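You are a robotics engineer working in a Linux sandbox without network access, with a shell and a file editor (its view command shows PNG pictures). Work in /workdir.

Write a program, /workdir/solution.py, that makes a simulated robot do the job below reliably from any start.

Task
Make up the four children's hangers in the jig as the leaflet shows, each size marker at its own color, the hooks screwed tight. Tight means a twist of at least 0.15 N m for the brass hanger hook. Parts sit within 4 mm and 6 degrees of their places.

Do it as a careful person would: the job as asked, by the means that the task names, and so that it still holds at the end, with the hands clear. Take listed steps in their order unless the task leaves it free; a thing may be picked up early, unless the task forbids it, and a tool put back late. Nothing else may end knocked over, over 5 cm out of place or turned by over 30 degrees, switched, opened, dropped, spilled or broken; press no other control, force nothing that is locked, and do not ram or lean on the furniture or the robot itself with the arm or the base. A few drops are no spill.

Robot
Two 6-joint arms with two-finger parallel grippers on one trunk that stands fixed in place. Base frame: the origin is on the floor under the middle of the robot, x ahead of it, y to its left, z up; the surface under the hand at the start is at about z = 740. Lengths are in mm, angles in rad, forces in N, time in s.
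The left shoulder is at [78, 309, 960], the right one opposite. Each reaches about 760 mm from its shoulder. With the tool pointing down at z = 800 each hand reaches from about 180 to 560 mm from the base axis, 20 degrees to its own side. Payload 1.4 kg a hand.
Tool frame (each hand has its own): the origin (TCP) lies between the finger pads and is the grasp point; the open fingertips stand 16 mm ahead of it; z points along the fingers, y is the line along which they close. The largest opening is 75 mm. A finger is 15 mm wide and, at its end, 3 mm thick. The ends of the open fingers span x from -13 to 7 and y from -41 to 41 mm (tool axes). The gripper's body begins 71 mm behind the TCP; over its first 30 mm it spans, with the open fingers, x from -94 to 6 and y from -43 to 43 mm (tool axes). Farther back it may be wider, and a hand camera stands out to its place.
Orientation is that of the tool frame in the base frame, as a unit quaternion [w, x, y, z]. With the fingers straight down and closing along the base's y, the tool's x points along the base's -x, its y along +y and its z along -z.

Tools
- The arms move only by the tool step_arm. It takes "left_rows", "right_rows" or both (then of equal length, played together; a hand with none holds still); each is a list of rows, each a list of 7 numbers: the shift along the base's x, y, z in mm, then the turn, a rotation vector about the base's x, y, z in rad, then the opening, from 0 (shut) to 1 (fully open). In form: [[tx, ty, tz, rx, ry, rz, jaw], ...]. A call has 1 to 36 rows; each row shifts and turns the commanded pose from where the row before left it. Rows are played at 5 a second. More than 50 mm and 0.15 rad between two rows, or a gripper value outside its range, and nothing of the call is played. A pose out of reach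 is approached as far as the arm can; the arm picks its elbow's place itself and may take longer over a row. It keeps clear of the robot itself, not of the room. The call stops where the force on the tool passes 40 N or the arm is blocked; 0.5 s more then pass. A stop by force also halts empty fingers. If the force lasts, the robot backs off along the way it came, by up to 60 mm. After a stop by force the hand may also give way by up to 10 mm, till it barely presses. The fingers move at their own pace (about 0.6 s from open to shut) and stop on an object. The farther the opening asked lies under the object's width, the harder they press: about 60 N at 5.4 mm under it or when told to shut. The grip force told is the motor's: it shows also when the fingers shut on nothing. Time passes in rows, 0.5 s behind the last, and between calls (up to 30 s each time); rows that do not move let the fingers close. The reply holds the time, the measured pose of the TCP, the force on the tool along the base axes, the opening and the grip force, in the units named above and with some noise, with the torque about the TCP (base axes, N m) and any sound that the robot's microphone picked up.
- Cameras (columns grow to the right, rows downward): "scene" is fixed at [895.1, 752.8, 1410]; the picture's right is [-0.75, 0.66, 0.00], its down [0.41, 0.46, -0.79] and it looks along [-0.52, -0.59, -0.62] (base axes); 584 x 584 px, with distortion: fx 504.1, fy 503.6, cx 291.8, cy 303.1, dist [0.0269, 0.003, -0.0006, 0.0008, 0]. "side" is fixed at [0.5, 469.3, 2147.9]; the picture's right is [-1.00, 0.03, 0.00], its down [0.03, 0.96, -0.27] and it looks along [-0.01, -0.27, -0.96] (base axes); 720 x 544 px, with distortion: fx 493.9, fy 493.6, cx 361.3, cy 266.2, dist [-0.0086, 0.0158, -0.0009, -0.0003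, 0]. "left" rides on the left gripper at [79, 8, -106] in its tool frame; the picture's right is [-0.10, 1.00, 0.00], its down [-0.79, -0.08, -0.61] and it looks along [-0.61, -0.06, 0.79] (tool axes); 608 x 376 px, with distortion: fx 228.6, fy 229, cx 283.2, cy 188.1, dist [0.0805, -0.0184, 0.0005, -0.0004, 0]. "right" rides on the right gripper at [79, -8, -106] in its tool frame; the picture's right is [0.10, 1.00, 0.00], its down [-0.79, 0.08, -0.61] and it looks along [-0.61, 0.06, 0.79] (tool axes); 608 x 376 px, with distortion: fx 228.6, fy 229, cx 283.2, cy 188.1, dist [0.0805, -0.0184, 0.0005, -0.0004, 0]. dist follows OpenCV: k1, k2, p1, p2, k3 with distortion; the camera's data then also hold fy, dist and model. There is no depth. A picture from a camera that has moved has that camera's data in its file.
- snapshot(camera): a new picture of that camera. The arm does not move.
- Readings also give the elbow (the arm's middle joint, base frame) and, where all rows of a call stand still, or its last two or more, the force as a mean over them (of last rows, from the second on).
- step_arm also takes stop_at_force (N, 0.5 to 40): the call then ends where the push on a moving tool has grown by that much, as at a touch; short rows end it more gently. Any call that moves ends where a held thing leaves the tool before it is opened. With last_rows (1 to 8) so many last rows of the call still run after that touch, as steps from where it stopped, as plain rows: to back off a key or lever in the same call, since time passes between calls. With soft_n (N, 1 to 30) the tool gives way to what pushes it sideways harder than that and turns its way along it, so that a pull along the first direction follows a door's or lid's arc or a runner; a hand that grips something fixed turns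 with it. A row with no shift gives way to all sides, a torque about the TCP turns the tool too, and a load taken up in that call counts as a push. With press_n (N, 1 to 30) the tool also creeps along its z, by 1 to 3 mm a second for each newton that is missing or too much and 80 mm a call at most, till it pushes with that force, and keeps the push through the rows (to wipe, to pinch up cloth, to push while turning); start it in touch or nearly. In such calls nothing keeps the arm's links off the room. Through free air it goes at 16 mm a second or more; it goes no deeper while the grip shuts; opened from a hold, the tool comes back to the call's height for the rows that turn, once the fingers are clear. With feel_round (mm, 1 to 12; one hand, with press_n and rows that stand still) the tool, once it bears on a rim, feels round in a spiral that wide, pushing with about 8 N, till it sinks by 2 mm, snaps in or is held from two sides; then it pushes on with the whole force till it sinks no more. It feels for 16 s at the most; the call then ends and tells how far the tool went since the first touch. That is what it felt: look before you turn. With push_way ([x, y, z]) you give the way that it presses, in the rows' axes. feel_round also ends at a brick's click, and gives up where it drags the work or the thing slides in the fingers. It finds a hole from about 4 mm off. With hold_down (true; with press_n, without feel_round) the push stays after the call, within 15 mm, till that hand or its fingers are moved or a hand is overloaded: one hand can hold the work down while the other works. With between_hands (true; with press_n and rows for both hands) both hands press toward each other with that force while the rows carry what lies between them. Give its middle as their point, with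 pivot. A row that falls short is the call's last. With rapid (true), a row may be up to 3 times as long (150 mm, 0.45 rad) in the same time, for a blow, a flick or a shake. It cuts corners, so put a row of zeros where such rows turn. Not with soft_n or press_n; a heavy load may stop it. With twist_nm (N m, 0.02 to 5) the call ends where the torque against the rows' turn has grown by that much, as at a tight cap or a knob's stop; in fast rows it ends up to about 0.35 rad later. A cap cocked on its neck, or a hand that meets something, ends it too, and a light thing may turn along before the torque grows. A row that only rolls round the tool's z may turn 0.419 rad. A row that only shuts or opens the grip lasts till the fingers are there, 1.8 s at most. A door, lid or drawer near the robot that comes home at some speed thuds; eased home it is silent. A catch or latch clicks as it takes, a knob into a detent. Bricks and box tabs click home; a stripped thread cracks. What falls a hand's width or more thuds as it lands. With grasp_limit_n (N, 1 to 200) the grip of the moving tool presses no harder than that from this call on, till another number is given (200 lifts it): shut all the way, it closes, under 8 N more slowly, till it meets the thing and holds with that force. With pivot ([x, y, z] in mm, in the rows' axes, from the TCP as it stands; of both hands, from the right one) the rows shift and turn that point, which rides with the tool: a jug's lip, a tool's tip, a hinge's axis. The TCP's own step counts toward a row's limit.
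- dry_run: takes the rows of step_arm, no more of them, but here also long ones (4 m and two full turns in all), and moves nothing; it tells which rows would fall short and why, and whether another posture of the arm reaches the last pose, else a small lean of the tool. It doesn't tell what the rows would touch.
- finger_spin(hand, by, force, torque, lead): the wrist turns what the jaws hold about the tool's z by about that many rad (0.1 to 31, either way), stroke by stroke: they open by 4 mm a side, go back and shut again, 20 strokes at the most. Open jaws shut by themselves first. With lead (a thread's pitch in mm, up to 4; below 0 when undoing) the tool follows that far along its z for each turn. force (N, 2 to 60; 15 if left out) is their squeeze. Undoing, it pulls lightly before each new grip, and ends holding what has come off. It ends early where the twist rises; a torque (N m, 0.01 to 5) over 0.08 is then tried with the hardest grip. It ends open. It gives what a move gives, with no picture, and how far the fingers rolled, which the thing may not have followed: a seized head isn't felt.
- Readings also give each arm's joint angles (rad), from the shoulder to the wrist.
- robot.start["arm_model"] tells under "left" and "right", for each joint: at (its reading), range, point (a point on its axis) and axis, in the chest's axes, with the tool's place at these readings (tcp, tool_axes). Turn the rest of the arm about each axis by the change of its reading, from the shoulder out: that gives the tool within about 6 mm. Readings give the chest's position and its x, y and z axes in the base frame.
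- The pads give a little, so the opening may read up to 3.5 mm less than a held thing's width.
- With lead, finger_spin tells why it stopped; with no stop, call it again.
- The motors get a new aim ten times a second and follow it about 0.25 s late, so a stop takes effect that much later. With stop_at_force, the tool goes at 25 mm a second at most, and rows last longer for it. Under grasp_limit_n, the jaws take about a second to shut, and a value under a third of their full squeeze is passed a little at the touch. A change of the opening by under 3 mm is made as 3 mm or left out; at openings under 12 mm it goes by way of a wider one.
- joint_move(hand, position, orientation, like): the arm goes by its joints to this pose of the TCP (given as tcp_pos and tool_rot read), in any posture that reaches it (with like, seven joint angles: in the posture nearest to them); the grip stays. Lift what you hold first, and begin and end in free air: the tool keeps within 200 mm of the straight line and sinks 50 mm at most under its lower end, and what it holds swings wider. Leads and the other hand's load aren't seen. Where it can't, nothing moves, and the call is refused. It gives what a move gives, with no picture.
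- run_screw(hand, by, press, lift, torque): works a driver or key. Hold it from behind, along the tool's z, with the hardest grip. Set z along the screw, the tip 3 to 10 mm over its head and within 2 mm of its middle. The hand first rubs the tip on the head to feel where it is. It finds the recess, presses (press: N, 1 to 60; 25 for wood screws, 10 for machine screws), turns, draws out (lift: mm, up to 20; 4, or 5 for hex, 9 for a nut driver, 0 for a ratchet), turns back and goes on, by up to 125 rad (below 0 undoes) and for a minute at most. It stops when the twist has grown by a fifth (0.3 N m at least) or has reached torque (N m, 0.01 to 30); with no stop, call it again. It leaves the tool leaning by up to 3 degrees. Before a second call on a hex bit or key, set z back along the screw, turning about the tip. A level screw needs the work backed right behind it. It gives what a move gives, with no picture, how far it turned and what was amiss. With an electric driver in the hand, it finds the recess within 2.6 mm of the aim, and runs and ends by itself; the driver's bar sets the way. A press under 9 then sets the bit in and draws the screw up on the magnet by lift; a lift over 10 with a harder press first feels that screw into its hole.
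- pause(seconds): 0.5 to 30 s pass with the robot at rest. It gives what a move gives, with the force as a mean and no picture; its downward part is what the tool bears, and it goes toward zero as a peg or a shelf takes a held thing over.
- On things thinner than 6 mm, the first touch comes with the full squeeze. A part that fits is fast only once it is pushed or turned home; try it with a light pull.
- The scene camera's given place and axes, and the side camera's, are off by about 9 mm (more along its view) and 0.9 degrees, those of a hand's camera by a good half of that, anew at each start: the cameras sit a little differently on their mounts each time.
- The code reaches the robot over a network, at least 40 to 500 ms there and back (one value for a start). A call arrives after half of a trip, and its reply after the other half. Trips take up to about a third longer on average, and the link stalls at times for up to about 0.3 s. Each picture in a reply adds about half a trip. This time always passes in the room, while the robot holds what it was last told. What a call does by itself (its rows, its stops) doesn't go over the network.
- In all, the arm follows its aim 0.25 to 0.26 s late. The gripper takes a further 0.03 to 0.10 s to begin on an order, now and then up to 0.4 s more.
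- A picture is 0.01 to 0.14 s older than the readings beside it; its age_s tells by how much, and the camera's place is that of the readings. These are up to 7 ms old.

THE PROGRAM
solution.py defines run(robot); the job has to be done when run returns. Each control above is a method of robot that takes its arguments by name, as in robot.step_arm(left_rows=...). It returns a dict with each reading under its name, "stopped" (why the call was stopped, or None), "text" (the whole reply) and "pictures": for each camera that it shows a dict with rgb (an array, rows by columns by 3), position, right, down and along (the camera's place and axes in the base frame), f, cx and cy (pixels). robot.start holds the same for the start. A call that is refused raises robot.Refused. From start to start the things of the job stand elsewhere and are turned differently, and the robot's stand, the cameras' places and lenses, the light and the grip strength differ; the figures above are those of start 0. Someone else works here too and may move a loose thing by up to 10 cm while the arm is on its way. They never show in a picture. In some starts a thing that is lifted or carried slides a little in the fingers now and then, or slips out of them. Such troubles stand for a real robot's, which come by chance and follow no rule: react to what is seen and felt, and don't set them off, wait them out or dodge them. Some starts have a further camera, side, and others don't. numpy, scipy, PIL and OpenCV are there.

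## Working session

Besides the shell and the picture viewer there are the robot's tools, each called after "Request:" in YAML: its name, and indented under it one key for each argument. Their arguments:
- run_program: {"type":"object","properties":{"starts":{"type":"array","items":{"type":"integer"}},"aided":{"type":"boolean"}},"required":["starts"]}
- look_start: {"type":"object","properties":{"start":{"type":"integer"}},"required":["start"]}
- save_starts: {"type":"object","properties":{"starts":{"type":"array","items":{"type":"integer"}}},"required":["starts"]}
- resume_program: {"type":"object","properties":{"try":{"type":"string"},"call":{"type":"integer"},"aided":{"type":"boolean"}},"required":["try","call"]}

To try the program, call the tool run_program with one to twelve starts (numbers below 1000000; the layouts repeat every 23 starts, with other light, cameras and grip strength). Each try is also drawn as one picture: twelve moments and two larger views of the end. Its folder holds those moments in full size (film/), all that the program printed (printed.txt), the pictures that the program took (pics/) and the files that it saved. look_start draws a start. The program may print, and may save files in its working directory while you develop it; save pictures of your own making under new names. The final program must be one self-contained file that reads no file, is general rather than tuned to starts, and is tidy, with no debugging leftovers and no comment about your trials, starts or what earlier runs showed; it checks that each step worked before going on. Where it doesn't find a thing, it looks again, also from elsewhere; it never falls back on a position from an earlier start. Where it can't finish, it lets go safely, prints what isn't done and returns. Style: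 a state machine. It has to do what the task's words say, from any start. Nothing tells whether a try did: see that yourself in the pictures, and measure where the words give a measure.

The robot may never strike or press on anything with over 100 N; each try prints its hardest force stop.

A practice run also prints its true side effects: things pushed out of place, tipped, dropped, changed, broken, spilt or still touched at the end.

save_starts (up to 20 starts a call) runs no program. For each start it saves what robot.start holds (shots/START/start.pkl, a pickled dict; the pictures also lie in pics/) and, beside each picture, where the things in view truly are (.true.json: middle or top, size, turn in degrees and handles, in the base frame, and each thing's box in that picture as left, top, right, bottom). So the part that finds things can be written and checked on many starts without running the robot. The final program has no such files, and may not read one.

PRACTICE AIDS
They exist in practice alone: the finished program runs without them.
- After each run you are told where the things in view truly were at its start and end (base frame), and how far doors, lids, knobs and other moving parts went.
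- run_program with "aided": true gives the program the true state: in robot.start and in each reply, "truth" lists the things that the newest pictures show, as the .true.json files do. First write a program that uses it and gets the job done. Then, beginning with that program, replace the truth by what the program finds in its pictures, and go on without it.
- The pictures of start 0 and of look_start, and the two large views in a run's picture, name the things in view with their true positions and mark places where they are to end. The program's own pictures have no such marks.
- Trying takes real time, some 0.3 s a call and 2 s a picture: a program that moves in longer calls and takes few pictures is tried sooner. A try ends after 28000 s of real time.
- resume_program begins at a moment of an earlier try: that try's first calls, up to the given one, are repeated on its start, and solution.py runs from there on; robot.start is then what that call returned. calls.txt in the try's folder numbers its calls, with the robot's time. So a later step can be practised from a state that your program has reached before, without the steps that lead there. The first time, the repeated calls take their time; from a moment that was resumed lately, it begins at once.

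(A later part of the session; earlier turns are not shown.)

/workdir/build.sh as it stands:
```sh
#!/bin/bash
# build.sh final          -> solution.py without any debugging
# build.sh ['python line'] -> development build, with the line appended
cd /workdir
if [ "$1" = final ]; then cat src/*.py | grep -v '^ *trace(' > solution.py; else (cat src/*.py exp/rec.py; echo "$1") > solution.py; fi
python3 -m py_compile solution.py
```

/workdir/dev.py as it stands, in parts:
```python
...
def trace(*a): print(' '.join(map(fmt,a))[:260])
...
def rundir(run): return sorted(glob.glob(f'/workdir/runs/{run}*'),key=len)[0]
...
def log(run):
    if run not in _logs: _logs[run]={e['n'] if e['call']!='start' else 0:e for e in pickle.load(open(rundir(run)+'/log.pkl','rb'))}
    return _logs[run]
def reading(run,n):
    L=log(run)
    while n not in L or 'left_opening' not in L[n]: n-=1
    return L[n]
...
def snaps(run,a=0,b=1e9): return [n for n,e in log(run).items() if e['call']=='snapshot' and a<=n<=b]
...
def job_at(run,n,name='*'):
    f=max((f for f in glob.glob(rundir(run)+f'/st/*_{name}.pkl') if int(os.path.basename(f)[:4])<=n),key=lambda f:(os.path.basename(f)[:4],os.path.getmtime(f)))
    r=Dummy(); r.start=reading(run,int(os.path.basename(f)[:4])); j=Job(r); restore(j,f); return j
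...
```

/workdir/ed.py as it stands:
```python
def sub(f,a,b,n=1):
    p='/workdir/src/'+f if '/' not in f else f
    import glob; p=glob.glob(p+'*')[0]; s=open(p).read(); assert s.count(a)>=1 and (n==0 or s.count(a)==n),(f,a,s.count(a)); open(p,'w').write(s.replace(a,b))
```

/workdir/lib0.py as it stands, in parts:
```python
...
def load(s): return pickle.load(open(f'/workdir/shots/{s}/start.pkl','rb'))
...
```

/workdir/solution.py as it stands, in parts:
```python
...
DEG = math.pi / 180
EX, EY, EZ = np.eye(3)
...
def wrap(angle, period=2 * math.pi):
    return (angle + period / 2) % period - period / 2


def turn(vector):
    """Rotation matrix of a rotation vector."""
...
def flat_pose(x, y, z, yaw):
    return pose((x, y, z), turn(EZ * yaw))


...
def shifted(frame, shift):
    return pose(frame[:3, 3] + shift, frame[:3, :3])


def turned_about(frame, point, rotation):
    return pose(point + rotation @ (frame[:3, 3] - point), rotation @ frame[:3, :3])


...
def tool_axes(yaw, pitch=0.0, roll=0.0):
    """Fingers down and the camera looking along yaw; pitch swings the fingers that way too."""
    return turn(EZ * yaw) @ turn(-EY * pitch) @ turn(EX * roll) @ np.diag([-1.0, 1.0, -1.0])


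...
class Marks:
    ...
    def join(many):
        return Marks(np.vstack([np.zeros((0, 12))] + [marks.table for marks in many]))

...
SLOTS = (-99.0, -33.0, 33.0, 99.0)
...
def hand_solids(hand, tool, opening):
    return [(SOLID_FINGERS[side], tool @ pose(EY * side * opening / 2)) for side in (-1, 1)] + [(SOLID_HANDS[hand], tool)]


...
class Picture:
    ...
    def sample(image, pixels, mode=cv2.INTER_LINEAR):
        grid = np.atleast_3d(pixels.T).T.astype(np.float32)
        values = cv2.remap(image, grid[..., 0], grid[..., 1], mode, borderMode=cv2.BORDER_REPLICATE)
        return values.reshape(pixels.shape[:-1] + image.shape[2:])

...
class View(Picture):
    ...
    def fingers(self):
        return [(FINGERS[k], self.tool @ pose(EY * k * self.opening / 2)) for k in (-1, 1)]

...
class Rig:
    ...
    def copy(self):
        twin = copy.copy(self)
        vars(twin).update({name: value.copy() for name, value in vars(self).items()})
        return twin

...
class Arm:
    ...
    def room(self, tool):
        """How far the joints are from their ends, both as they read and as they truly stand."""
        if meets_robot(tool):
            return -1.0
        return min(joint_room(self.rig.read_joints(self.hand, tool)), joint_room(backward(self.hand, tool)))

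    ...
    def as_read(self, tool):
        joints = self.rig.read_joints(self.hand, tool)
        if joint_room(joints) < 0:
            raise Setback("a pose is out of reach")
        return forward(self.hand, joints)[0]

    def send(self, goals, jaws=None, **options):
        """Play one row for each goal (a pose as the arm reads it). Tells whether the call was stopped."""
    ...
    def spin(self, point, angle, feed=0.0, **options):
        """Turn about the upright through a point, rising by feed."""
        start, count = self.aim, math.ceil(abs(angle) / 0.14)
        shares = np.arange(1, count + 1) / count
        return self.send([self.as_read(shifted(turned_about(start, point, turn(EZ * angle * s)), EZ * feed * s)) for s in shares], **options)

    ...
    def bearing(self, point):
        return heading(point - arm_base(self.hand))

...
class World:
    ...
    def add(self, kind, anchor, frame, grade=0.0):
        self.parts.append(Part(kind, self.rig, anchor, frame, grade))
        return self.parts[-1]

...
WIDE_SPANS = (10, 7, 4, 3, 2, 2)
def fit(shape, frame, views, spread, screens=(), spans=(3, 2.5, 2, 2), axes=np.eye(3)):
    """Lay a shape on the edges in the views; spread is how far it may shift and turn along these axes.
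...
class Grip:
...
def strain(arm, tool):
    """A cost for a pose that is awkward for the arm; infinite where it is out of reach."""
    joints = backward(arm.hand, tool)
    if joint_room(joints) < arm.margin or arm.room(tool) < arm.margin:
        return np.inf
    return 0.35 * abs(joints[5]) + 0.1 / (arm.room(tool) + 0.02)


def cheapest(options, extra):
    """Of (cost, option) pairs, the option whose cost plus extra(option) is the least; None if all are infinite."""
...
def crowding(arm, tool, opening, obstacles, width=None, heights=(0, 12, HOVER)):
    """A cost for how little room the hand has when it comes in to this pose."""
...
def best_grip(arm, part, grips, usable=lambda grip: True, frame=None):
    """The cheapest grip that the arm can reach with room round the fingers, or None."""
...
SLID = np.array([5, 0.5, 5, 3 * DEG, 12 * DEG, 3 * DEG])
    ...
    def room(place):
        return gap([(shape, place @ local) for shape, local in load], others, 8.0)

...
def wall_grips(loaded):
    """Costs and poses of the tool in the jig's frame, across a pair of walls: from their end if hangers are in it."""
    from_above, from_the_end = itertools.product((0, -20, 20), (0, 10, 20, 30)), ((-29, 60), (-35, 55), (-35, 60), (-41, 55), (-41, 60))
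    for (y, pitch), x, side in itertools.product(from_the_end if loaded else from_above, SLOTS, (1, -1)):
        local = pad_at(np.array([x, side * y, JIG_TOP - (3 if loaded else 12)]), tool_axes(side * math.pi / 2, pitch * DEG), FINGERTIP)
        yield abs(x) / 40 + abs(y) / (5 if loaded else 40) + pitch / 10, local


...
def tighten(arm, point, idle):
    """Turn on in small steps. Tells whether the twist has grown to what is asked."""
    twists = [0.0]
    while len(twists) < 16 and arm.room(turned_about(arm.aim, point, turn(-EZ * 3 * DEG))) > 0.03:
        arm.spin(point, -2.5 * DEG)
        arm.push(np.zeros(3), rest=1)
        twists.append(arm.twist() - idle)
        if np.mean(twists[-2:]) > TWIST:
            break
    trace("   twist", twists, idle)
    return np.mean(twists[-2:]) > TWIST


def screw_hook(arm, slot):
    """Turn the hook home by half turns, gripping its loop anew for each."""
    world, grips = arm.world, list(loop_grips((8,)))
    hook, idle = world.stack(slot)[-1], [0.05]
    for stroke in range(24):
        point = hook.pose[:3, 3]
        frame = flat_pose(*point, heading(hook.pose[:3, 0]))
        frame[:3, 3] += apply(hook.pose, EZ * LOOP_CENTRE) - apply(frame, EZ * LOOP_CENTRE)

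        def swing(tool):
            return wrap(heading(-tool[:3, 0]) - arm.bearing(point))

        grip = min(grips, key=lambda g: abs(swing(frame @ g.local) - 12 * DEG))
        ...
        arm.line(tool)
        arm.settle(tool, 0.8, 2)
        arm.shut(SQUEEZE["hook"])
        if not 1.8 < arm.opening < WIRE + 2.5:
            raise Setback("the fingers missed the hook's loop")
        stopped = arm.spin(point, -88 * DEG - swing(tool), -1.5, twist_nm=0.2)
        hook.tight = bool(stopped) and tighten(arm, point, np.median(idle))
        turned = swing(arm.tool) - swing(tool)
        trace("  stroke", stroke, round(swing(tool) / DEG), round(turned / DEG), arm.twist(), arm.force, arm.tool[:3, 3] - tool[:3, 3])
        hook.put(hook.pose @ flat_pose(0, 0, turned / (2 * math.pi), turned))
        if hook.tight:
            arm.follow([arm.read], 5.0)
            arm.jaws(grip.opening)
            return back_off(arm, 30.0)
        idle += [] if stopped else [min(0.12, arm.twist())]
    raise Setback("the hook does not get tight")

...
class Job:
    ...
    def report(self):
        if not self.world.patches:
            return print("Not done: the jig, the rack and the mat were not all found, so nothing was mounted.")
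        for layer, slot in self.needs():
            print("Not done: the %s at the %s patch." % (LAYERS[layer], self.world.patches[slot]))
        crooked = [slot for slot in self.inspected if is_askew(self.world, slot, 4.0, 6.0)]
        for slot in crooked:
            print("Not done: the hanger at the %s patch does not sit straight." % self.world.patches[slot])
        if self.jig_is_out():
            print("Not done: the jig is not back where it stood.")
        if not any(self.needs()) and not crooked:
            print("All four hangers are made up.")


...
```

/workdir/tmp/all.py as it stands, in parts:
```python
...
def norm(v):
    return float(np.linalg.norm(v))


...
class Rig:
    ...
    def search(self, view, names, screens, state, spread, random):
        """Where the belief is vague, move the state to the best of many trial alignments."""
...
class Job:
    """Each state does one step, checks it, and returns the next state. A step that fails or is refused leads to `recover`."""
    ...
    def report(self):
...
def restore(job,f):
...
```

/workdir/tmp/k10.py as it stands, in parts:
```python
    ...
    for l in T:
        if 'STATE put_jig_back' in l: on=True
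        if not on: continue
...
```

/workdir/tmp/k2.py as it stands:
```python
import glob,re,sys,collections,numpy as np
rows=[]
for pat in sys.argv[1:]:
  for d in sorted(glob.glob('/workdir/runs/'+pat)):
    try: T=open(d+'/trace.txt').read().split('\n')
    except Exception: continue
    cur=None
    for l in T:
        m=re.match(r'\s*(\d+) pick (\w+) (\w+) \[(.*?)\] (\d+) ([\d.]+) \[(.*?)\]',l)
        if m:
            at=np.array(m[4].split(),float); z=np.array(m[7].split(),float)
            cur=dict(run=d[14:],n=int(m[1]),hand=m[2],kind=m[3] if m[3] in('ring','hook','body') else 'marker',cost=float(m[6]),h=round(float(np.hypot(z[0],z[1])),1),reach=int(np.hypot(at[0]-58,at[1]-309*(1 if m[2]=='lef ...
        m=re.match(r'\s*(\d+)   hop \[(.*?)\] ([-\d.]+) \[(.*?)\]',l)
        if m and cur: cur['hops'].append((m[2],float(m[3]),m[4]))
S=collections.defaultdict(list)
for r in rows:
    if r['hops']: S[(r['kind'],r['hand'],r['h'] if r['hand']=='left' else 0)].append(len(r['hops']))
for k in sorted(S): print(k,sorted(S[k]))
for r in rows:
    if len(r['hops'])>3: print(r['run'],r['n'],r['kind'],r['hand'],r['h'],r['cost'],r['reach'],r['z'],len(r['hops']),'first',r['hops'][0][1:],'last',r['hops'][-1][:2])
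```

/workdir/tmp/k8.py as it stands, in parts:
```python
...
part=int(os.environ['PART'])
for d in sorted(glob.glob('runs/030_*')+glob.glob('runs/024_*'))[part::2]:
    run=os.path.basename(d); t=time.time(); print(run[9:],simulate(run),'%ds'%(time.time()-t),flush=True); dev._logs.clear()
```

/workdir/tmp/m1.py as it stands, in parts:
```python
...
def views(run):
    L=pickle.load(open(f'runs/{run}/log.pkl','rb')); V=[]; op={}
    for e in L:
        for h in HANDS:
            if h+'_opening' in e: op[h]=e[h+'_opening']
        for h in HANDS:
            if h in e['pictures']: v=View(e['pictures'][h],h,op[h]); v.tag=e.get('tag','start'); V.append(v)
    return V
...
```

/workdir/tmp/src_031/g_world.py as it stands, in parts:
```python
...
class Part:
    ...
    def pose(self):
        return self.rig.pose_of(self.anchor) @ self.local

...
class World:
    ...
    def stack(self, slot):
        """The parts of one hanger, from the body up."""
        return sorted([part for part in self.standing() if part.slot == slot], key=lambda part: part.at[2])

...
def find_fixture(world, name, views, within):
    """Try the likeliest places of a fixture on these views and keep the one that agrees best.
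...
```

```bash
cd /workdir && cat >> tmp/k2.py <<'E'
for k in (('ring','marker'),('hook',)):
    print(k,collections.Counter(r['hops'][-1][0].strip() for r in rows if r['kind'] in k and r['hops']).most_common())
E
python3 tmp/k2.py '02[3-9]_*' '03*' | tail -2; awk '$1>=670 && $1<=850' runs/031_start57/trace.txt | grep -v "STATE\|merits\|feel" | cut -c1-175 | head -40 | cut -c1-175 | sed 's/\] \[[^]]*\] skid/] skid/'
```

```text
('ring', 'marker') [('0 0', 268), ('2. 0.', 18), ('-2. 0.', 12), ('-1. -1.7', 11), ('1. -1.7', 8), ('1. 1.7', 3), ('-1. 1.7', 1), ('3.2 -1.9', 1)]
('hook',) [('0 0', 114), ('-2. 0.', 22), ('2. 0.', 8), ('-3.7 0.', 2), ('-0. -3.7', 2), ('-1. 1.7', 2), ('1. 1.7', 2), ('-1. -1.7', 1), ('1. -1.7', 1)]
 670   stock yellow 0.92 [375.4 -60.8 748.1] [-0.5 1.1 -1.2] 0
 670 pick left yellow [374.9 -59.6 748.1] 0 0.00 [ 0. 0. -1.] 36.80
 673   again yellow 0.87 [-0.4 0. -0. ] {jig:0.62 mat:1.00}
 678   grasp yellow [ 0.6 -0.2 0.1] 18.90 [-1.2 1. 0.2]
 680   load yellow 18.90 ((0.77 [ 2.1 -0.1 0.3 -0.1 -0.1 -0. ]) (0.81 [ 1.5 -0.3 1.3 -0.2 0.1 -0. ]) (0.83 [ 0.9 -0.2 2.2 -0.7 0.1 0. ])) 3
 682   load yellow 18.90 ((0.66 [ 0.2 -0.1 0.1 0.1 0.4 -0. ]) (0.68 [-0. -0.1 0.4 0.4 0.4 0. ]) (0.69 [-0.4 -0.1 1.1 0.6 1.3 -0. ])) 3
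 682   close 1 0.76 0.86
 688   hop [0 0] 0.39 [-1.5 1. ] skid 0.00
 695   hop [2. 0.] -0.10 [-2.1 1.2] skid 0.00
 699   hop [-2. 0.] 0.25 [ 1.5 -1.3] skid 0.00
 706   hop [1. 1.7] 0.13 [-2.6 -0.6] skid 0.00
 710   hop [-1. -1.7] 0.24 [1.1 1.8] skid 0.00
 717   hop [-1. 1.7] 0.21 [ 0.3 -1.9] skid 0.00
 724   hop [ 1. -1.7] 0.20 [0.2 2. ] skid 0.00
 733 seen jig ({jig:0.62 rack:1.00 mat:0.87} {jig:0.52 rack:0.90 mat:0.77} {jig:0.63}) [ 0. -0. 0. 0. 0. 0.]
 739   hanger 1 0.79 moved [-1.9 1.1 -0.3] off [ 0.6 -0.5 0.3 0.5 0. -0.1]
 741   load yellow 18.70 ((0.69 [-0. -0. 0.1 -0. 0.1 0. ]) (0.70 [-0.2 -0. 0.4 -0.1 0.2 0. ]) (0.73 [-0.6 -0. 1.1 -0.1 0.6 0. ])) 3
 741   close 1 0.87 0.85
 747   hop [0 0] -0.47 [-0.4 0.2] skid 0.00
 754   hop [2. 0.] -0.17 [-1.7 0. ] skid 0.00
 761   hop [-2. 0.] -0.73 [ 1.4 -0.4] skid 0.00
 765   hop [1. 1.7] -0.42 [-2.2 -0.8] skid 0.00
 772   hop [-1. -1.7] -0.86 [1.9 1.3] skid 0.00
 778   hop [-1. 1.7] -0.76 [ 0.2 -2.3] skid 0.00
 785   hop [ 1. -1.7] -0.49 [0.6 1.6] skid 0.00
 792   hop [3.7 0. ] -0.42 [-3.3 1.1] skid 0.00
 799   hop [-3.7 0. ] -0.50 [ 2.8 -1. ] skid 0.00
 803   hop [3.2 1.8] -0.28 [-4. -0.3] skid 0.00
 808   hop [-3.2 -1.9] -0.36 [2.9 0.3] skid 0.00
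 815   hop [-3.2 1.8] -0.48 [ 1.2 -3.7] skid 0.00
 826   hop [ 3.2 -1.9] 21.74 [-2.5 3.1] skid 0.00
 832   on stud yellow 0.36 [-1.6 0.2 -0.2]
 832   hanger 1 0.66 moved [-0.4 0.5 0. ] off [ 0.3 -0.3 0.3 0.4 -0. -0. ]
 832   on stud yellow 0.82 [-1.7 0.2 0. ]
 832 == hook 3 1
 837   stock hook 0.70 [ 571.5 -163.1 786.6] [ 0.2 0.3 -0.4] 0
 837   stock hook 0.76 [ 599.6 -121.7 750.4] [-0.4 0.8 0.4] 99
 837 pick right hook [ 571.7 -162.8 786.2] 0 2.50 [ 0.3 -0. -1. ] 26.00
 840   again hook 0.83 [ 0.1 -0.2 0. ] {mat:0.76}
 846   grasp hook [0.6 0.3 0.2] 2.90 [-3. -1.2 0.1]
```

```bash
cd /workdir && cat > tmp/k11.py <<'E'
from dev import *
import re
out=[]
for d in sorted(glob.glob('runs/031_*')):
    T=open(d+'/trace.txt').read().split('\n'); L={e['n']:e for e in pickle.load(open(d+'/log.pkl','rb'))}
    def hook(n,at=None):
        m=n
        while 'left_tcp_pos' not in L[m]: m-=1
        at=np.array(L[m]['left_tcp_pos'])-(0,0,40) if at is None else at
        hs=[t for t in L[n].get('truth') or [] if 'hook' in t['name'] and norm(np.array(t['centre'])-at)<28]
        return hs[0] if hs else None
    for l in T:
        if 'lift test' in l: n0=int(l[:4])-2
        if ' twist (' in l:
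            n1=int(l[:4]); h0=hook(n0)
            if not h0: continue
            h1=next((h for n in range(n1,n1+12) if L[n]['call']=='snapshot' for h in [hook(n,np.array(h0['centre']))] if h),None)
            tw=re.search(r'\((.*?)\)',l)[1].split()
            if h1: out.append((int((h0['yaw']-h1['yaw']+90)%180-90),len(tw)-1,d[14:]))
print(sorted(out))
E
python3 -c "exec(open('tmp/k11.py').read())" | tr -d "' "
```

```text
[(15,3,64),(20,5,58),(20,5,58),(20,6,60),(21,6,57),(22,5,66),(22,6,61),(22,6,61),(22,6,62),(22,6,62),(22,6,63),(22,7,53),(22,7,54),(23,6,46),(23,6,53),(23,6,54),(23,7,48),(23,7,66),(24,6,57),(24,7,57),(24,7,58),(24,7,61),(24,7,64),(24,8,63),(25,7,48),(25,7,66),(25,8,46),(25,8,62),(26,7,46),(26,7,63),(26,8,53),(26,8,54),(26,8,60),(26,8,60),(27,8,48),(27,9,64)]
```

```bash
cd /workdir && cat > tmp/p5.py <<'E'
from ed import sub
sub('l_','''(2.0, (0, 180, 60, 240, 120, 300)), (3.7, (0, 180, 30, 210, 150, 330, 90, 270, 60, 240, 120, 300)))''','''(2.0, (180, 0, 240, 300, 60, 120)), (3.7, (180, 0, 210, 330, 150, 30, 270, 90, 240, 300, 60, 120)))''')
sub('l_','''    """Turn on in small steps. Tells whether the twist has grown to what is asked."""''','''    """Turn on in small steps. Tells whether the twist has grown to what is asked; at first the joints' stiction adds to it."""''')
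sub('l_','''        if np.mean(twists[-2:]) > TWIST:
            break''','''        if np.mean(twists[-2:]) > TWIST * (1.0 if len(twists) > 5 else 1.45):
            break''')
sub('l_','''DRAG = 2.5
TWIST = 0.27
''','''DRAG = 2.5  # so far a hanger may have been dragged before it is measured anew
TWIST = 0.27  # well over the 0.15 N m asked, as the reading is rough
''')
E
PYTHONPATH=. python3 tmp/p5.py; ./build.sh final; python3 - <<'E'
import ast,re,collections
s=open('/workdir/solution.py').read(); t=ast.parse(s)
words=collections.Counter(re.findall(r'[A-Za-z_]\w*',s))
names=set()
for n in ast.walk(t):
    if isinstance(n,(ast.FunctionDef,ast.ClassDef)): names.add(n.name)
    if isinstance(n,ast.Name) and isinstance(n.ctx,ast.Store): names.add(n.id)
    if isinstance(n,ast.Attribute) and isinstance(n.ctx,ast.Store): names.add(n.attr)
    if isinstance(n,ast.alias): names.add((n.asname or n.name).split('.')[0])
print('once',[n for n in names if words[n]<2])
for f in ast.walk(t):
    if isinstance(f,ast.FunctionDef):
        st={n.id for n in ast.walk(f) if isinstance(n,ast.Name) and isinstance(n.ctx,ast.Store)}|{a.arg for a in f.args.args}
        ld={n.id for n in ast.walk(f) if isinstance(n,ast.Name) and isinstance(n.ctx,ast.Load)}
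        if st-ld-{'_','self'}: print(f.name,st-ld-{'_','self'})
print(len(s.split('\n')),max(map(len,s.split('\n'))),sum(len(l)>140 for l in s.split('\n')))
E
grep -n -i "trace\|truth\|pickle\|open(\|start [0-9]\|trial run\|debug" solution.py | head; sed -n 1,40p solution.py; grep -n "#" solution.py | grep -v "====" | cut -c1-150
```

```text
once ['__len__', 'ndimage', '__getitem__']
screw_hook {'stroke'}
rule_out {'free'}
2904 157 12
import collections
import copy
import itertools
import math

import cv2
import numpy as np
from scipy import ndimage
from scipy.interpolate import splev, splprep
from scipy.spatial import ConvexHull, cKDTree
from scipy.spatial.transform import Rotation

# ======================================================================================
# Geometry. Lengths in mm, angles in rad; a pose is a 4 x 4 matrix.
# ======================================================================================

DEG = math.pi / 180
EX, EY, EZ = np.eye(3)
TABLE = 740.0
HANDS = ("left", "right")
SIDE = {"left": 1.0, "right": -1.0}


def norm(v):
    return float(np.linalg.norm(v))


def unit(v):
    v = np.asarray(v, float)
    return v / np.maximum(np.linalg.norm(v, axis=-1, keepdims=True), 1e-12)


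def wrap(angle, period=2 * math.pi):
    return (angle + period / 2) % period - period / 2


def turn(vector):
    """Rotation matrix of a rotation vector."""
    x, y, z = vector
    angle = math.sqrt(x * x + y * y + z * z)
14:# Geometry. Lengths in mm, angles in rad; a pose is a 4 x 4 matrix.
127:# Arm kinematics
193:# Shapes: unions of convex pieces, each with a tint that sets it off from what is behind it
392:# The gripper and the things of the job
409:# Hues are log(red / green) and log(blue / green), against the table's.
525:# Pictures and edge fitting
687:# Calibration: the arms' errors and the fixtures' places, from the hand cameras' pictures
897:# Moving an arm
1148:# What is known of the work place
1151:# Grades, from 0 to 1, for how well the pictures bear a part out.
1276:# Finding the fixtures
1383:# Finding and measuring parts
1386:FAR_OFF = 680.0  # beyond this x the leaflet may stand, whose drawings look much like parts
1387:BLUR = 0.25  # so many pixels all edges may seem to lie too far out or in
1577:# Ways to take hold of a part, and places to bring it to
1581:# A hook is tight after whole turns and this much more; started so far short, it ends in line with its body.
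1890:# Looking closely, picking up, passing on and putting down
2172:# Sliding the jig to where the left hand can turn a hook over each slot, and back again
2301:# Putting a hanger together
2304:# Heights of the parts' origins over the body's foot when they are home.
2308:DRAG = 2.5  # so far a hanger may have been dragged before it is measured anew
2309:TWIST = 0.27  # well over the 0.15 N m asked, as the reading is rough
2598:# The job, as a state machine
2601:# Each arm first looks at these y from above, then at (y, yaw, pitch, roll) from many sides.
```

```bash
cd /workdir && grep -n "\.tight\|tight " src/*.py | cut -c1-170; for f in src/*.py; do grep -v '^ *trace(' $f | awk -v f=$f 'length>140{print f": "$0}'; done
```

```text
src/g_world.py:17:        self.done = self.tight = False
src/i_grips.py:8:# A hook is tight after whole turns and this much more; started so far short, it ends in line with its body.
src/l_mount.py:253:        hook.tight = bool(stopped) and tighten(arm, point, np.median(idle))
src/l_mount.py:257:        if hook.tight:
src/m_job.py:219:            part.done = seen and height < 2.5 and (part.tight or part.kind != "hook")
src/f_arm.py:         return self.send([self.as_read(shifted(turned_about(start, point, turn(EZ * angle * s)), EZ * feed * s)) for s in shares], **options)
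src/g_world.py:         places = [((1.0, *old), view) for view in views[:1]] + [((*p[:3], old[2] + wrap(p[3] - old[2], math.pi)), view) for p, view in places]
src/g_world.py:         if len(tried) >= 5 or best[0] > 0.6 or any(math.dist((x, y), t[:2]) < 25 and abs(wrap(yaw - t[2], math.pi)) < 8 * DEG for t in tried):
src/i_grips.py:     return [spot for spot in chosen if best_grip(left, part, grips, frame=flat_pose(*spot - EZ * part.shape.low[2], left.bearing(spot)))] or chosen
src/i_grips.py:         tool = pose(random.uniform((world.edge + 70, -70, 830), (460, 70, 960)), tool_axes(*random.uniform((-1.3, -0.8, -0.8), (2.8, 1.2, 0.8))))
src/j_skills.py:     frame, agreed = fit(part.shape, fingers @ taker.hold, [view], SLID / 2, hand_solids(taker.hand, fingers, taker.opening), WIDE_SPANS[1:], fingers[:3, :3])
src/j_skills.py:         return cost if cost == np.inf else max(cost, *(crowding(arm, shifted(tool, stroke * k / 4), opening, obstacles, heights=(0,)) for k in (1, 2, 3, 4)))
src/k_jig.py:     return cheapest([(cost + max(strain(arm, place @ local) for place in places), local) for cost, local in wall_grips(bool(hangers))], extra)
src/l_mount.py:         return min(np.abs(after.sample(after.smooth, pixels + shift) - colours).mean() for shift in itertools.product((-2, -1, 0, 1, 2), repeat=2))
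src/l_mount.py:                 angles = itertools.takewhile(lambda a: arm.room(turned_about(arm.aim, tip, turn(-EZ * a))) > 0.1, np.arange(50, 171, 10) * DEG)
src/m_job.py:             if not (name in world.rig.fixtures or find_fixture(world, name, views[hand][:3], within) or find_fixture(world, name, views[hand][3:], within)):
src/m_job.py:         others = [(gap([other.solid], [part.solid], 45.0), other) for other in self.world.loose() if other is not part and other.kind != "body"]
```

```bash
cd /workdir && cat > tmp/p6.py <<'E'
from ed import sub
sub('a_','from scipy import ndimage\n','')
sub('g_','self.done = self.tight = False','self.done, self.twist = False, 0.0')
sub('l_','for stroke in range(24):','for _ in range(24):')
sub('l_','trace("  stroke", stroke, ','trace("  stroke", _, ')
sub('l_','hook.tight = bool(stopped) and tighten(arm, point, np.median(idle))','hook.twist = tighten(arm, point, np.median(idle)) if stopped else 0.0')
sub('l_','if hook.tight:','if hook.twist > TWIST:')
sub('l_','Tells whether the twist has grown to what is asked; at first the joints\' stiction adds to it.','Gives the twist that was reached; at first the joints\' stiction adds to it.')
sub('l_','    return np.mean(twists[-2:]) > TWIST\n','    return np.mean(twists[-2:])\n')
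sub('m_','(part.tight or part.kind != "hook")','(part.twist > TWIST or part.kind != "hook")')
sub('m_','''            print("All four hangers are made up.")''','''            twists = ", ".join("%.2f" % self.world.stack(slot)[-1].twist for slot in range(len(SLOTS)))
            print("All four hangers are made up; their hooks are tight at %s N m." % twists)''')
sub('f_','''        return self.send([self.as_read(shifted(turned_about(start, point, turn(EZ * angle * s)), EZ * feed * s)) for s in shares], **options)
''','''        goals = [shifted(turned_about(start, point, turn(EZ * angle * share)), EZ * feed * share) for share in shares]
        return self.send([self.as_read(goal) for goal in goals], **options)
''')
sub('g_','''        places = [((1.0, *old), view) for view in views[:1]] + [((*p[:3], old[2] + wrap(p[3] - old[2], math.pi)), view) for p, view in places]
''','''        places = [((*p[:3], old[2] + wrap(p[3] - old[2], math.pi)), view) for p, view in places]
        places = [((1.0, *old), view) for view in views[:1]] + places
''')
sub('g_','''        if len(tried) >= 5 or best[0] > 0.6 or any(math.dist((x, y), t[:2]) < 25 and abs(wrap(yaw - t[2], math.pi)) < 8 * DEG for t in tried):
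''','''        repeated = any(math.dist((x, y), t[:2]) < 25 and abs(wrap(yaw - t[2], math.pi)) < 8 * DEG for t in tried)
        if len(tried) >= 5 or best[0] > 0.6 or repeated:
''')
sub('i_','''    return [spot for spot in chosen if best_grip(left, part, grips, frame=flat_pose(*spot - EZ * part.shape.low[2], left.bearing(spot)))] or chosen
''','''    frames = [flat_pose(*spot - EZ * part.shape.low[2], left.bearing(spot)) for spot in chosen]
    return [spot for spot, frame in zip(chosen, frames) if best_grip(left, part, grips, frame=frame)] or chosen
''')
sub('i_','''        tool = pose(random.uniform((world.edge + 70, -70, 830), (460, 70, 960)), tool_axes(*random.uniform((-1.3, -0.8, -0.8), (2.8, 1.2, 0.8))))
''','''        place = random.uniform((world.edge + 70, -70, 830), (460, 70, 960))
        tool = pose(place, tool_axes(*random.uniform((-1.3, -0.8, -0.8), (2.8, 1.2, 0.8))))
''')
sub('j_','''    frame, agreed = fit(part.shape, fingers @ taker.hold, [view], SLID / 2, hand_solids(taker.hand, fingers, taker.opening), WIDE_SPANS[1:], fingers[:3, :3])
''','''    screens = hand_solids(taker.hand, fingers, taker.opening)
    frame, agreed = fit(part.shape, fingers @ taker.hold, [view], SLID / 2, screens, WIDE_SPANS[1:], fingers[:3, :3])
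''')
sub('j_','''        return cost if cost == np.inf else max(cost, *(crowding(arm, shifted(tool, stroke * k / 4), opening, obstacles, heights=(0,)) for k in (1, 2, 3, 4)))
''','''        on_the_way = (crowding(arm, shifted(tool, stroke * k / 4), opening, obstacles, heights=(0,)) for k in (1, 2, 3, 4))
        return cost if cost == np.inf else max(cost, *on_the_way)
''')
sub('k_','''    return cheapest([(cost + max(strain(arm, place @ local) for place in places), local) for cost, local in wall_grips(bool(hangers))], extra)
''','''    grips = wall_grips(bool(hangers))
    return cheapest([(cost + max(strain(arm, place @ local) for place in places), local) for cost, local in grips], extra)
''')
sub('l_','''        return min(np.abs(after.sample(after.smooth, pixels + shift) - colours).mean() for shift in itertools.product((-2, -1, 0, 1, 2), repeat=2))
''','''        shifts = itertools.product((-2, -1, 0, 1, 2), repeat=2)
        return min(np.abs(after.sample(after.smooth, pixels + shift) - colours).mean() for shift in shifts)
''')
sub('l_','''                angles = itertools.takewhile(lambda a: arm.room(turned_about(arm.aim, tip, turn(-EZ * a))) > 0.1, np.arange(50, 171, 10) * DEG)
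                arm.spin(tip, -max(angles, default=40 * DEG), -0.4)
''','''                angles = np.arange(50, 171, 10) * DEG
                in_reach = itertools.takewhile(lambda angle: arm.room(turned_about(arm.aim, tip, turn(-EZ * angle))) > 0.1, angles)
                arm.spin(tip, -max(in_reach, default=40 * DEG), -0.4)
''')
sub('m_','''            if not (name in world.rig.fixtures or find_fixture(world, name, views[hand][:3], within) or find_fixture(world, name, views[hand][3:], within)):
''','''            groups = views[hand][:3], views[hand][3:]
            if name not in world.rig.fixtures and not any(find_fixture(world, name, group, within) for group in groups):
''')
sub('a_','import collections\nimport copy','''"""Make up four children's hangers in the jig: body, cedar ring, size marker at its own colour, hook screwed tight.

The hand cameras find the things by laying their shapes on the edges in the pictures, and the fixtures serve to
calibrate the arms. The left hand mounts; the right one fetches what is out of its reach and passes the hooks on.
The state machine is the class Job at the end of this file."""

import collections
import copy''')
E
PYTHONPATH=. python3 tmp/p6.py; ./build.sh final; sed -n 8,30p src/g_world.py; grep -n "copy" solution.py | head -3; export OMP_NUM_THREADS=1; sed -i "s/glob.glob('runs\/030_\*')+glob.glob('runs\/024_\*')/glob.glob('runs\/031_start6[04]')/" tmp/k8.py; PART=0 timeout 550 python3 -c "exec(open('tmp/k8.py').read())"; cp -r src tmp/src_032; cp solution.py tmp/final_032.py; cat replay.py | head -30
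```

```text
PLAUSIBLE, SURE = 0.42, 0.62


class Part:
    """A thing of the job. Its pose is kept against a fixture, so that it moves with what is learnt of that."""

    def __init__(self, kind, rig, anchor, frame, grade):
        self.kind, self.shape, self.rig = kind, SHAPES[kind], rig
        self.grade, self.slot, self.trials = grade, None, 0
        self.done, self.twist = False, 0.0
        self.put(frame, anchor)

    def put(self, frame, anchor=None):
        self.anchor = anchor or self.anchor
        self.local = inverse(self.rig.pose_of(self.anchor)) @ frame

    @property
    def pose(self):
        return self.rig.pose_of(self.anchor) @ self.local

    @property
    def at(self):
        return apply(self.pose, self.shape.middle)
8:import copy
544:        self.camera = self.told.copy()
740:    def copy(self):
60 l0B l0B l0B l0B l0R l0R r15cl0R l0R l0B l20P r0cl0G l0Y l15cr5H r26cr4H r15cl8H r21H  13s
# replay a recorded try under the built solution.py, then go on with the kinematic mock (pictures stale)
import sys,os; sys.path.insert(0,'/workdir')
from mock import *
class Replay(Mock):
    def __init__(s,run):
        s.L=pickle.load(open(f'/workdir/runs/{run}/log.pkl','rb')); s.start=s.L[0]; s.i=0; s.T={}; s.op={}; s.calls=s.rows=0; s.take(s.start)
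    def take(s,e):
        for h in HANDS:
            if h+'_tool_rot' in e: w,x,y,z=e[h+'_tool_rot']; s.T[h]=pose(e[h+'_tcp_pos'],Rotation.from_quat([x,y,z,w]).as_matrix()); s.op[h]=e[h+'_opening']
        return e
    def nxt(s,name,kw):
        if s.i is not None and s.i+1<len(s.L) and s.L[s.i+1]['call']==name: s.i+=1; return s.take(s.L[s.i])
        if s.i is not None: print('== replay ends at',s.i); s.i=None
    def step_arm(s,**kw): return s.nxt('step_arm',kw) or Mock.step_arm(s,**kw)
    def snapshot(s,**kw): return s.nxt('snapshot',kw) or Mock.snapshot(s,**kw)
    def __getattr__(s,name): return lambda **kw: s.nxt(name,kw) or s.reply()
if __name__=='__main__':
    os.chdir('/tmp'); G['run'](Replay(sys.argv[1]))
```

```bash
cd /workdir && grep -c "copy\.\(deep\)\?copy" solution.py; cat > tmp/rp.py <<'E'
import sys,pickle,glob,os,cv2,numpy as np
run=sys.argv[1]; d='/workdir/runs/'+run
L=pickle.load(open(d+'/log.pkl','rb')); F=sorted(glob.glob(d+'/pics/*.png'),key=lambda f:int(os.path.basename(f).split('_')[0]))
S=[i for i,e in enumerate(L) if e['call']=='snapshot']; F=dict(zip(S,F[-len(S):]))
class R:
    class Refused(Exception): pass
    start=L[0]; i=0; worst=0
    def nxt(s,name,kw):
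        s.i+=1; e=dict(L[s.i]); e.pop('truth',None)
        if e['call']!=name: print('diverged at',s.i,'of',len(L)); raise SystemExit
        if name=='snapshot': c=kw['camera']; e['pictures']={c:dict(e['pictures'][c],rgb=cv2.imread(F[s.i])[:,:,::-1].copy())}
        return e
    def step_arm(s,**kw): return s.nxt('step_arm',kw)
    def snapshot(s,**kw): return s.nxt('snapshot',kw)
sys.path.insert(0,'/workdir'); import solution
r=R(); solution.run(r); print('calls',r.i,'of',len(L)-1)
E
export OMP_NUM_THREADS=1; (timeout 570 python3 tmp/rp.py 031_start61 2>&1 | tail -4 | cut -c1-200 & timeout 570 python3 tmp/rp.py 031_start66 2>&1 | tail -4 | cut -c1-200; wait)
```

```text
2
Setback: something is in the way of the fingers.
diverged at 119 of 1510
Setback: something is in the way of the fingers.
diverged at 466 of 1381
```

```bash
cd /workdir && cat > tmp/rp2.py <<'E'
from dev import *
import dev
dev.trace=lambda *a:None
run='031_start61'; d=rundir(run); L=log(run); F=sorted(glob.glob(d+'/pics/*.png'),key=lambda f:int(os.path.basename(f).split('_')[0])); S=snaps(run); F=dict(zip(S,F[-len(S):]))
class R(Dummy):
    def nxt(s,name,kw):
        s.n+=1; e=dict(L[s.n])
        if e['call']!=name: raise SystemExit
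        if name=='snapshot': c=kw['camera']; e['pictures']={c:dict(e['pictures'][c],rgb=cv2.imread(F[s.n])[:,:,::-1].copy())}
        return e
    def step_arm(s,**kw): return s.nxt('step_arm',kw)
    def snapshot(s,**kw): return s.nxt('snapshot',kw)
for name in ('pass_on','mount','screw','put_jig_back','finish'):
    f=sorted(glob.glob(d+f'/st/*_{name}.pkl'))[-1 if name!='put_jig_back' else 0]; n=int(os.path.basename(f)[:4])
    r=R(); r.start=reading(run,n); j=Job(r); s=restore(j,f)
    try: s=s(); print(name,n,'->',r.n,s and s.__name__)
    except SystemExit: print(name,n,'diverged',r.n)
    if name=='screw': print(j.part.twist)
j.report()
E
python3 -c "exec(open('tmp/rp2.py').read())" 2>&1 | tail
```

```text
pass_on 991 -> 1004 mount
mount 1169 -> 1183 screw
screw 1183 -> 1282 check
0.30000000000000004
put_jig_back 1312 -> 1355 inspect
finish 1379 -> 1380 None
All four hangers are made up; their hooks are tight at 0.00, 0.00, 0.00, 0.00 N m.
```

```bash
cd /workdir && ./build.sh final && cmp solution.py tmp/final_032.py
```

```text
(no output)
```

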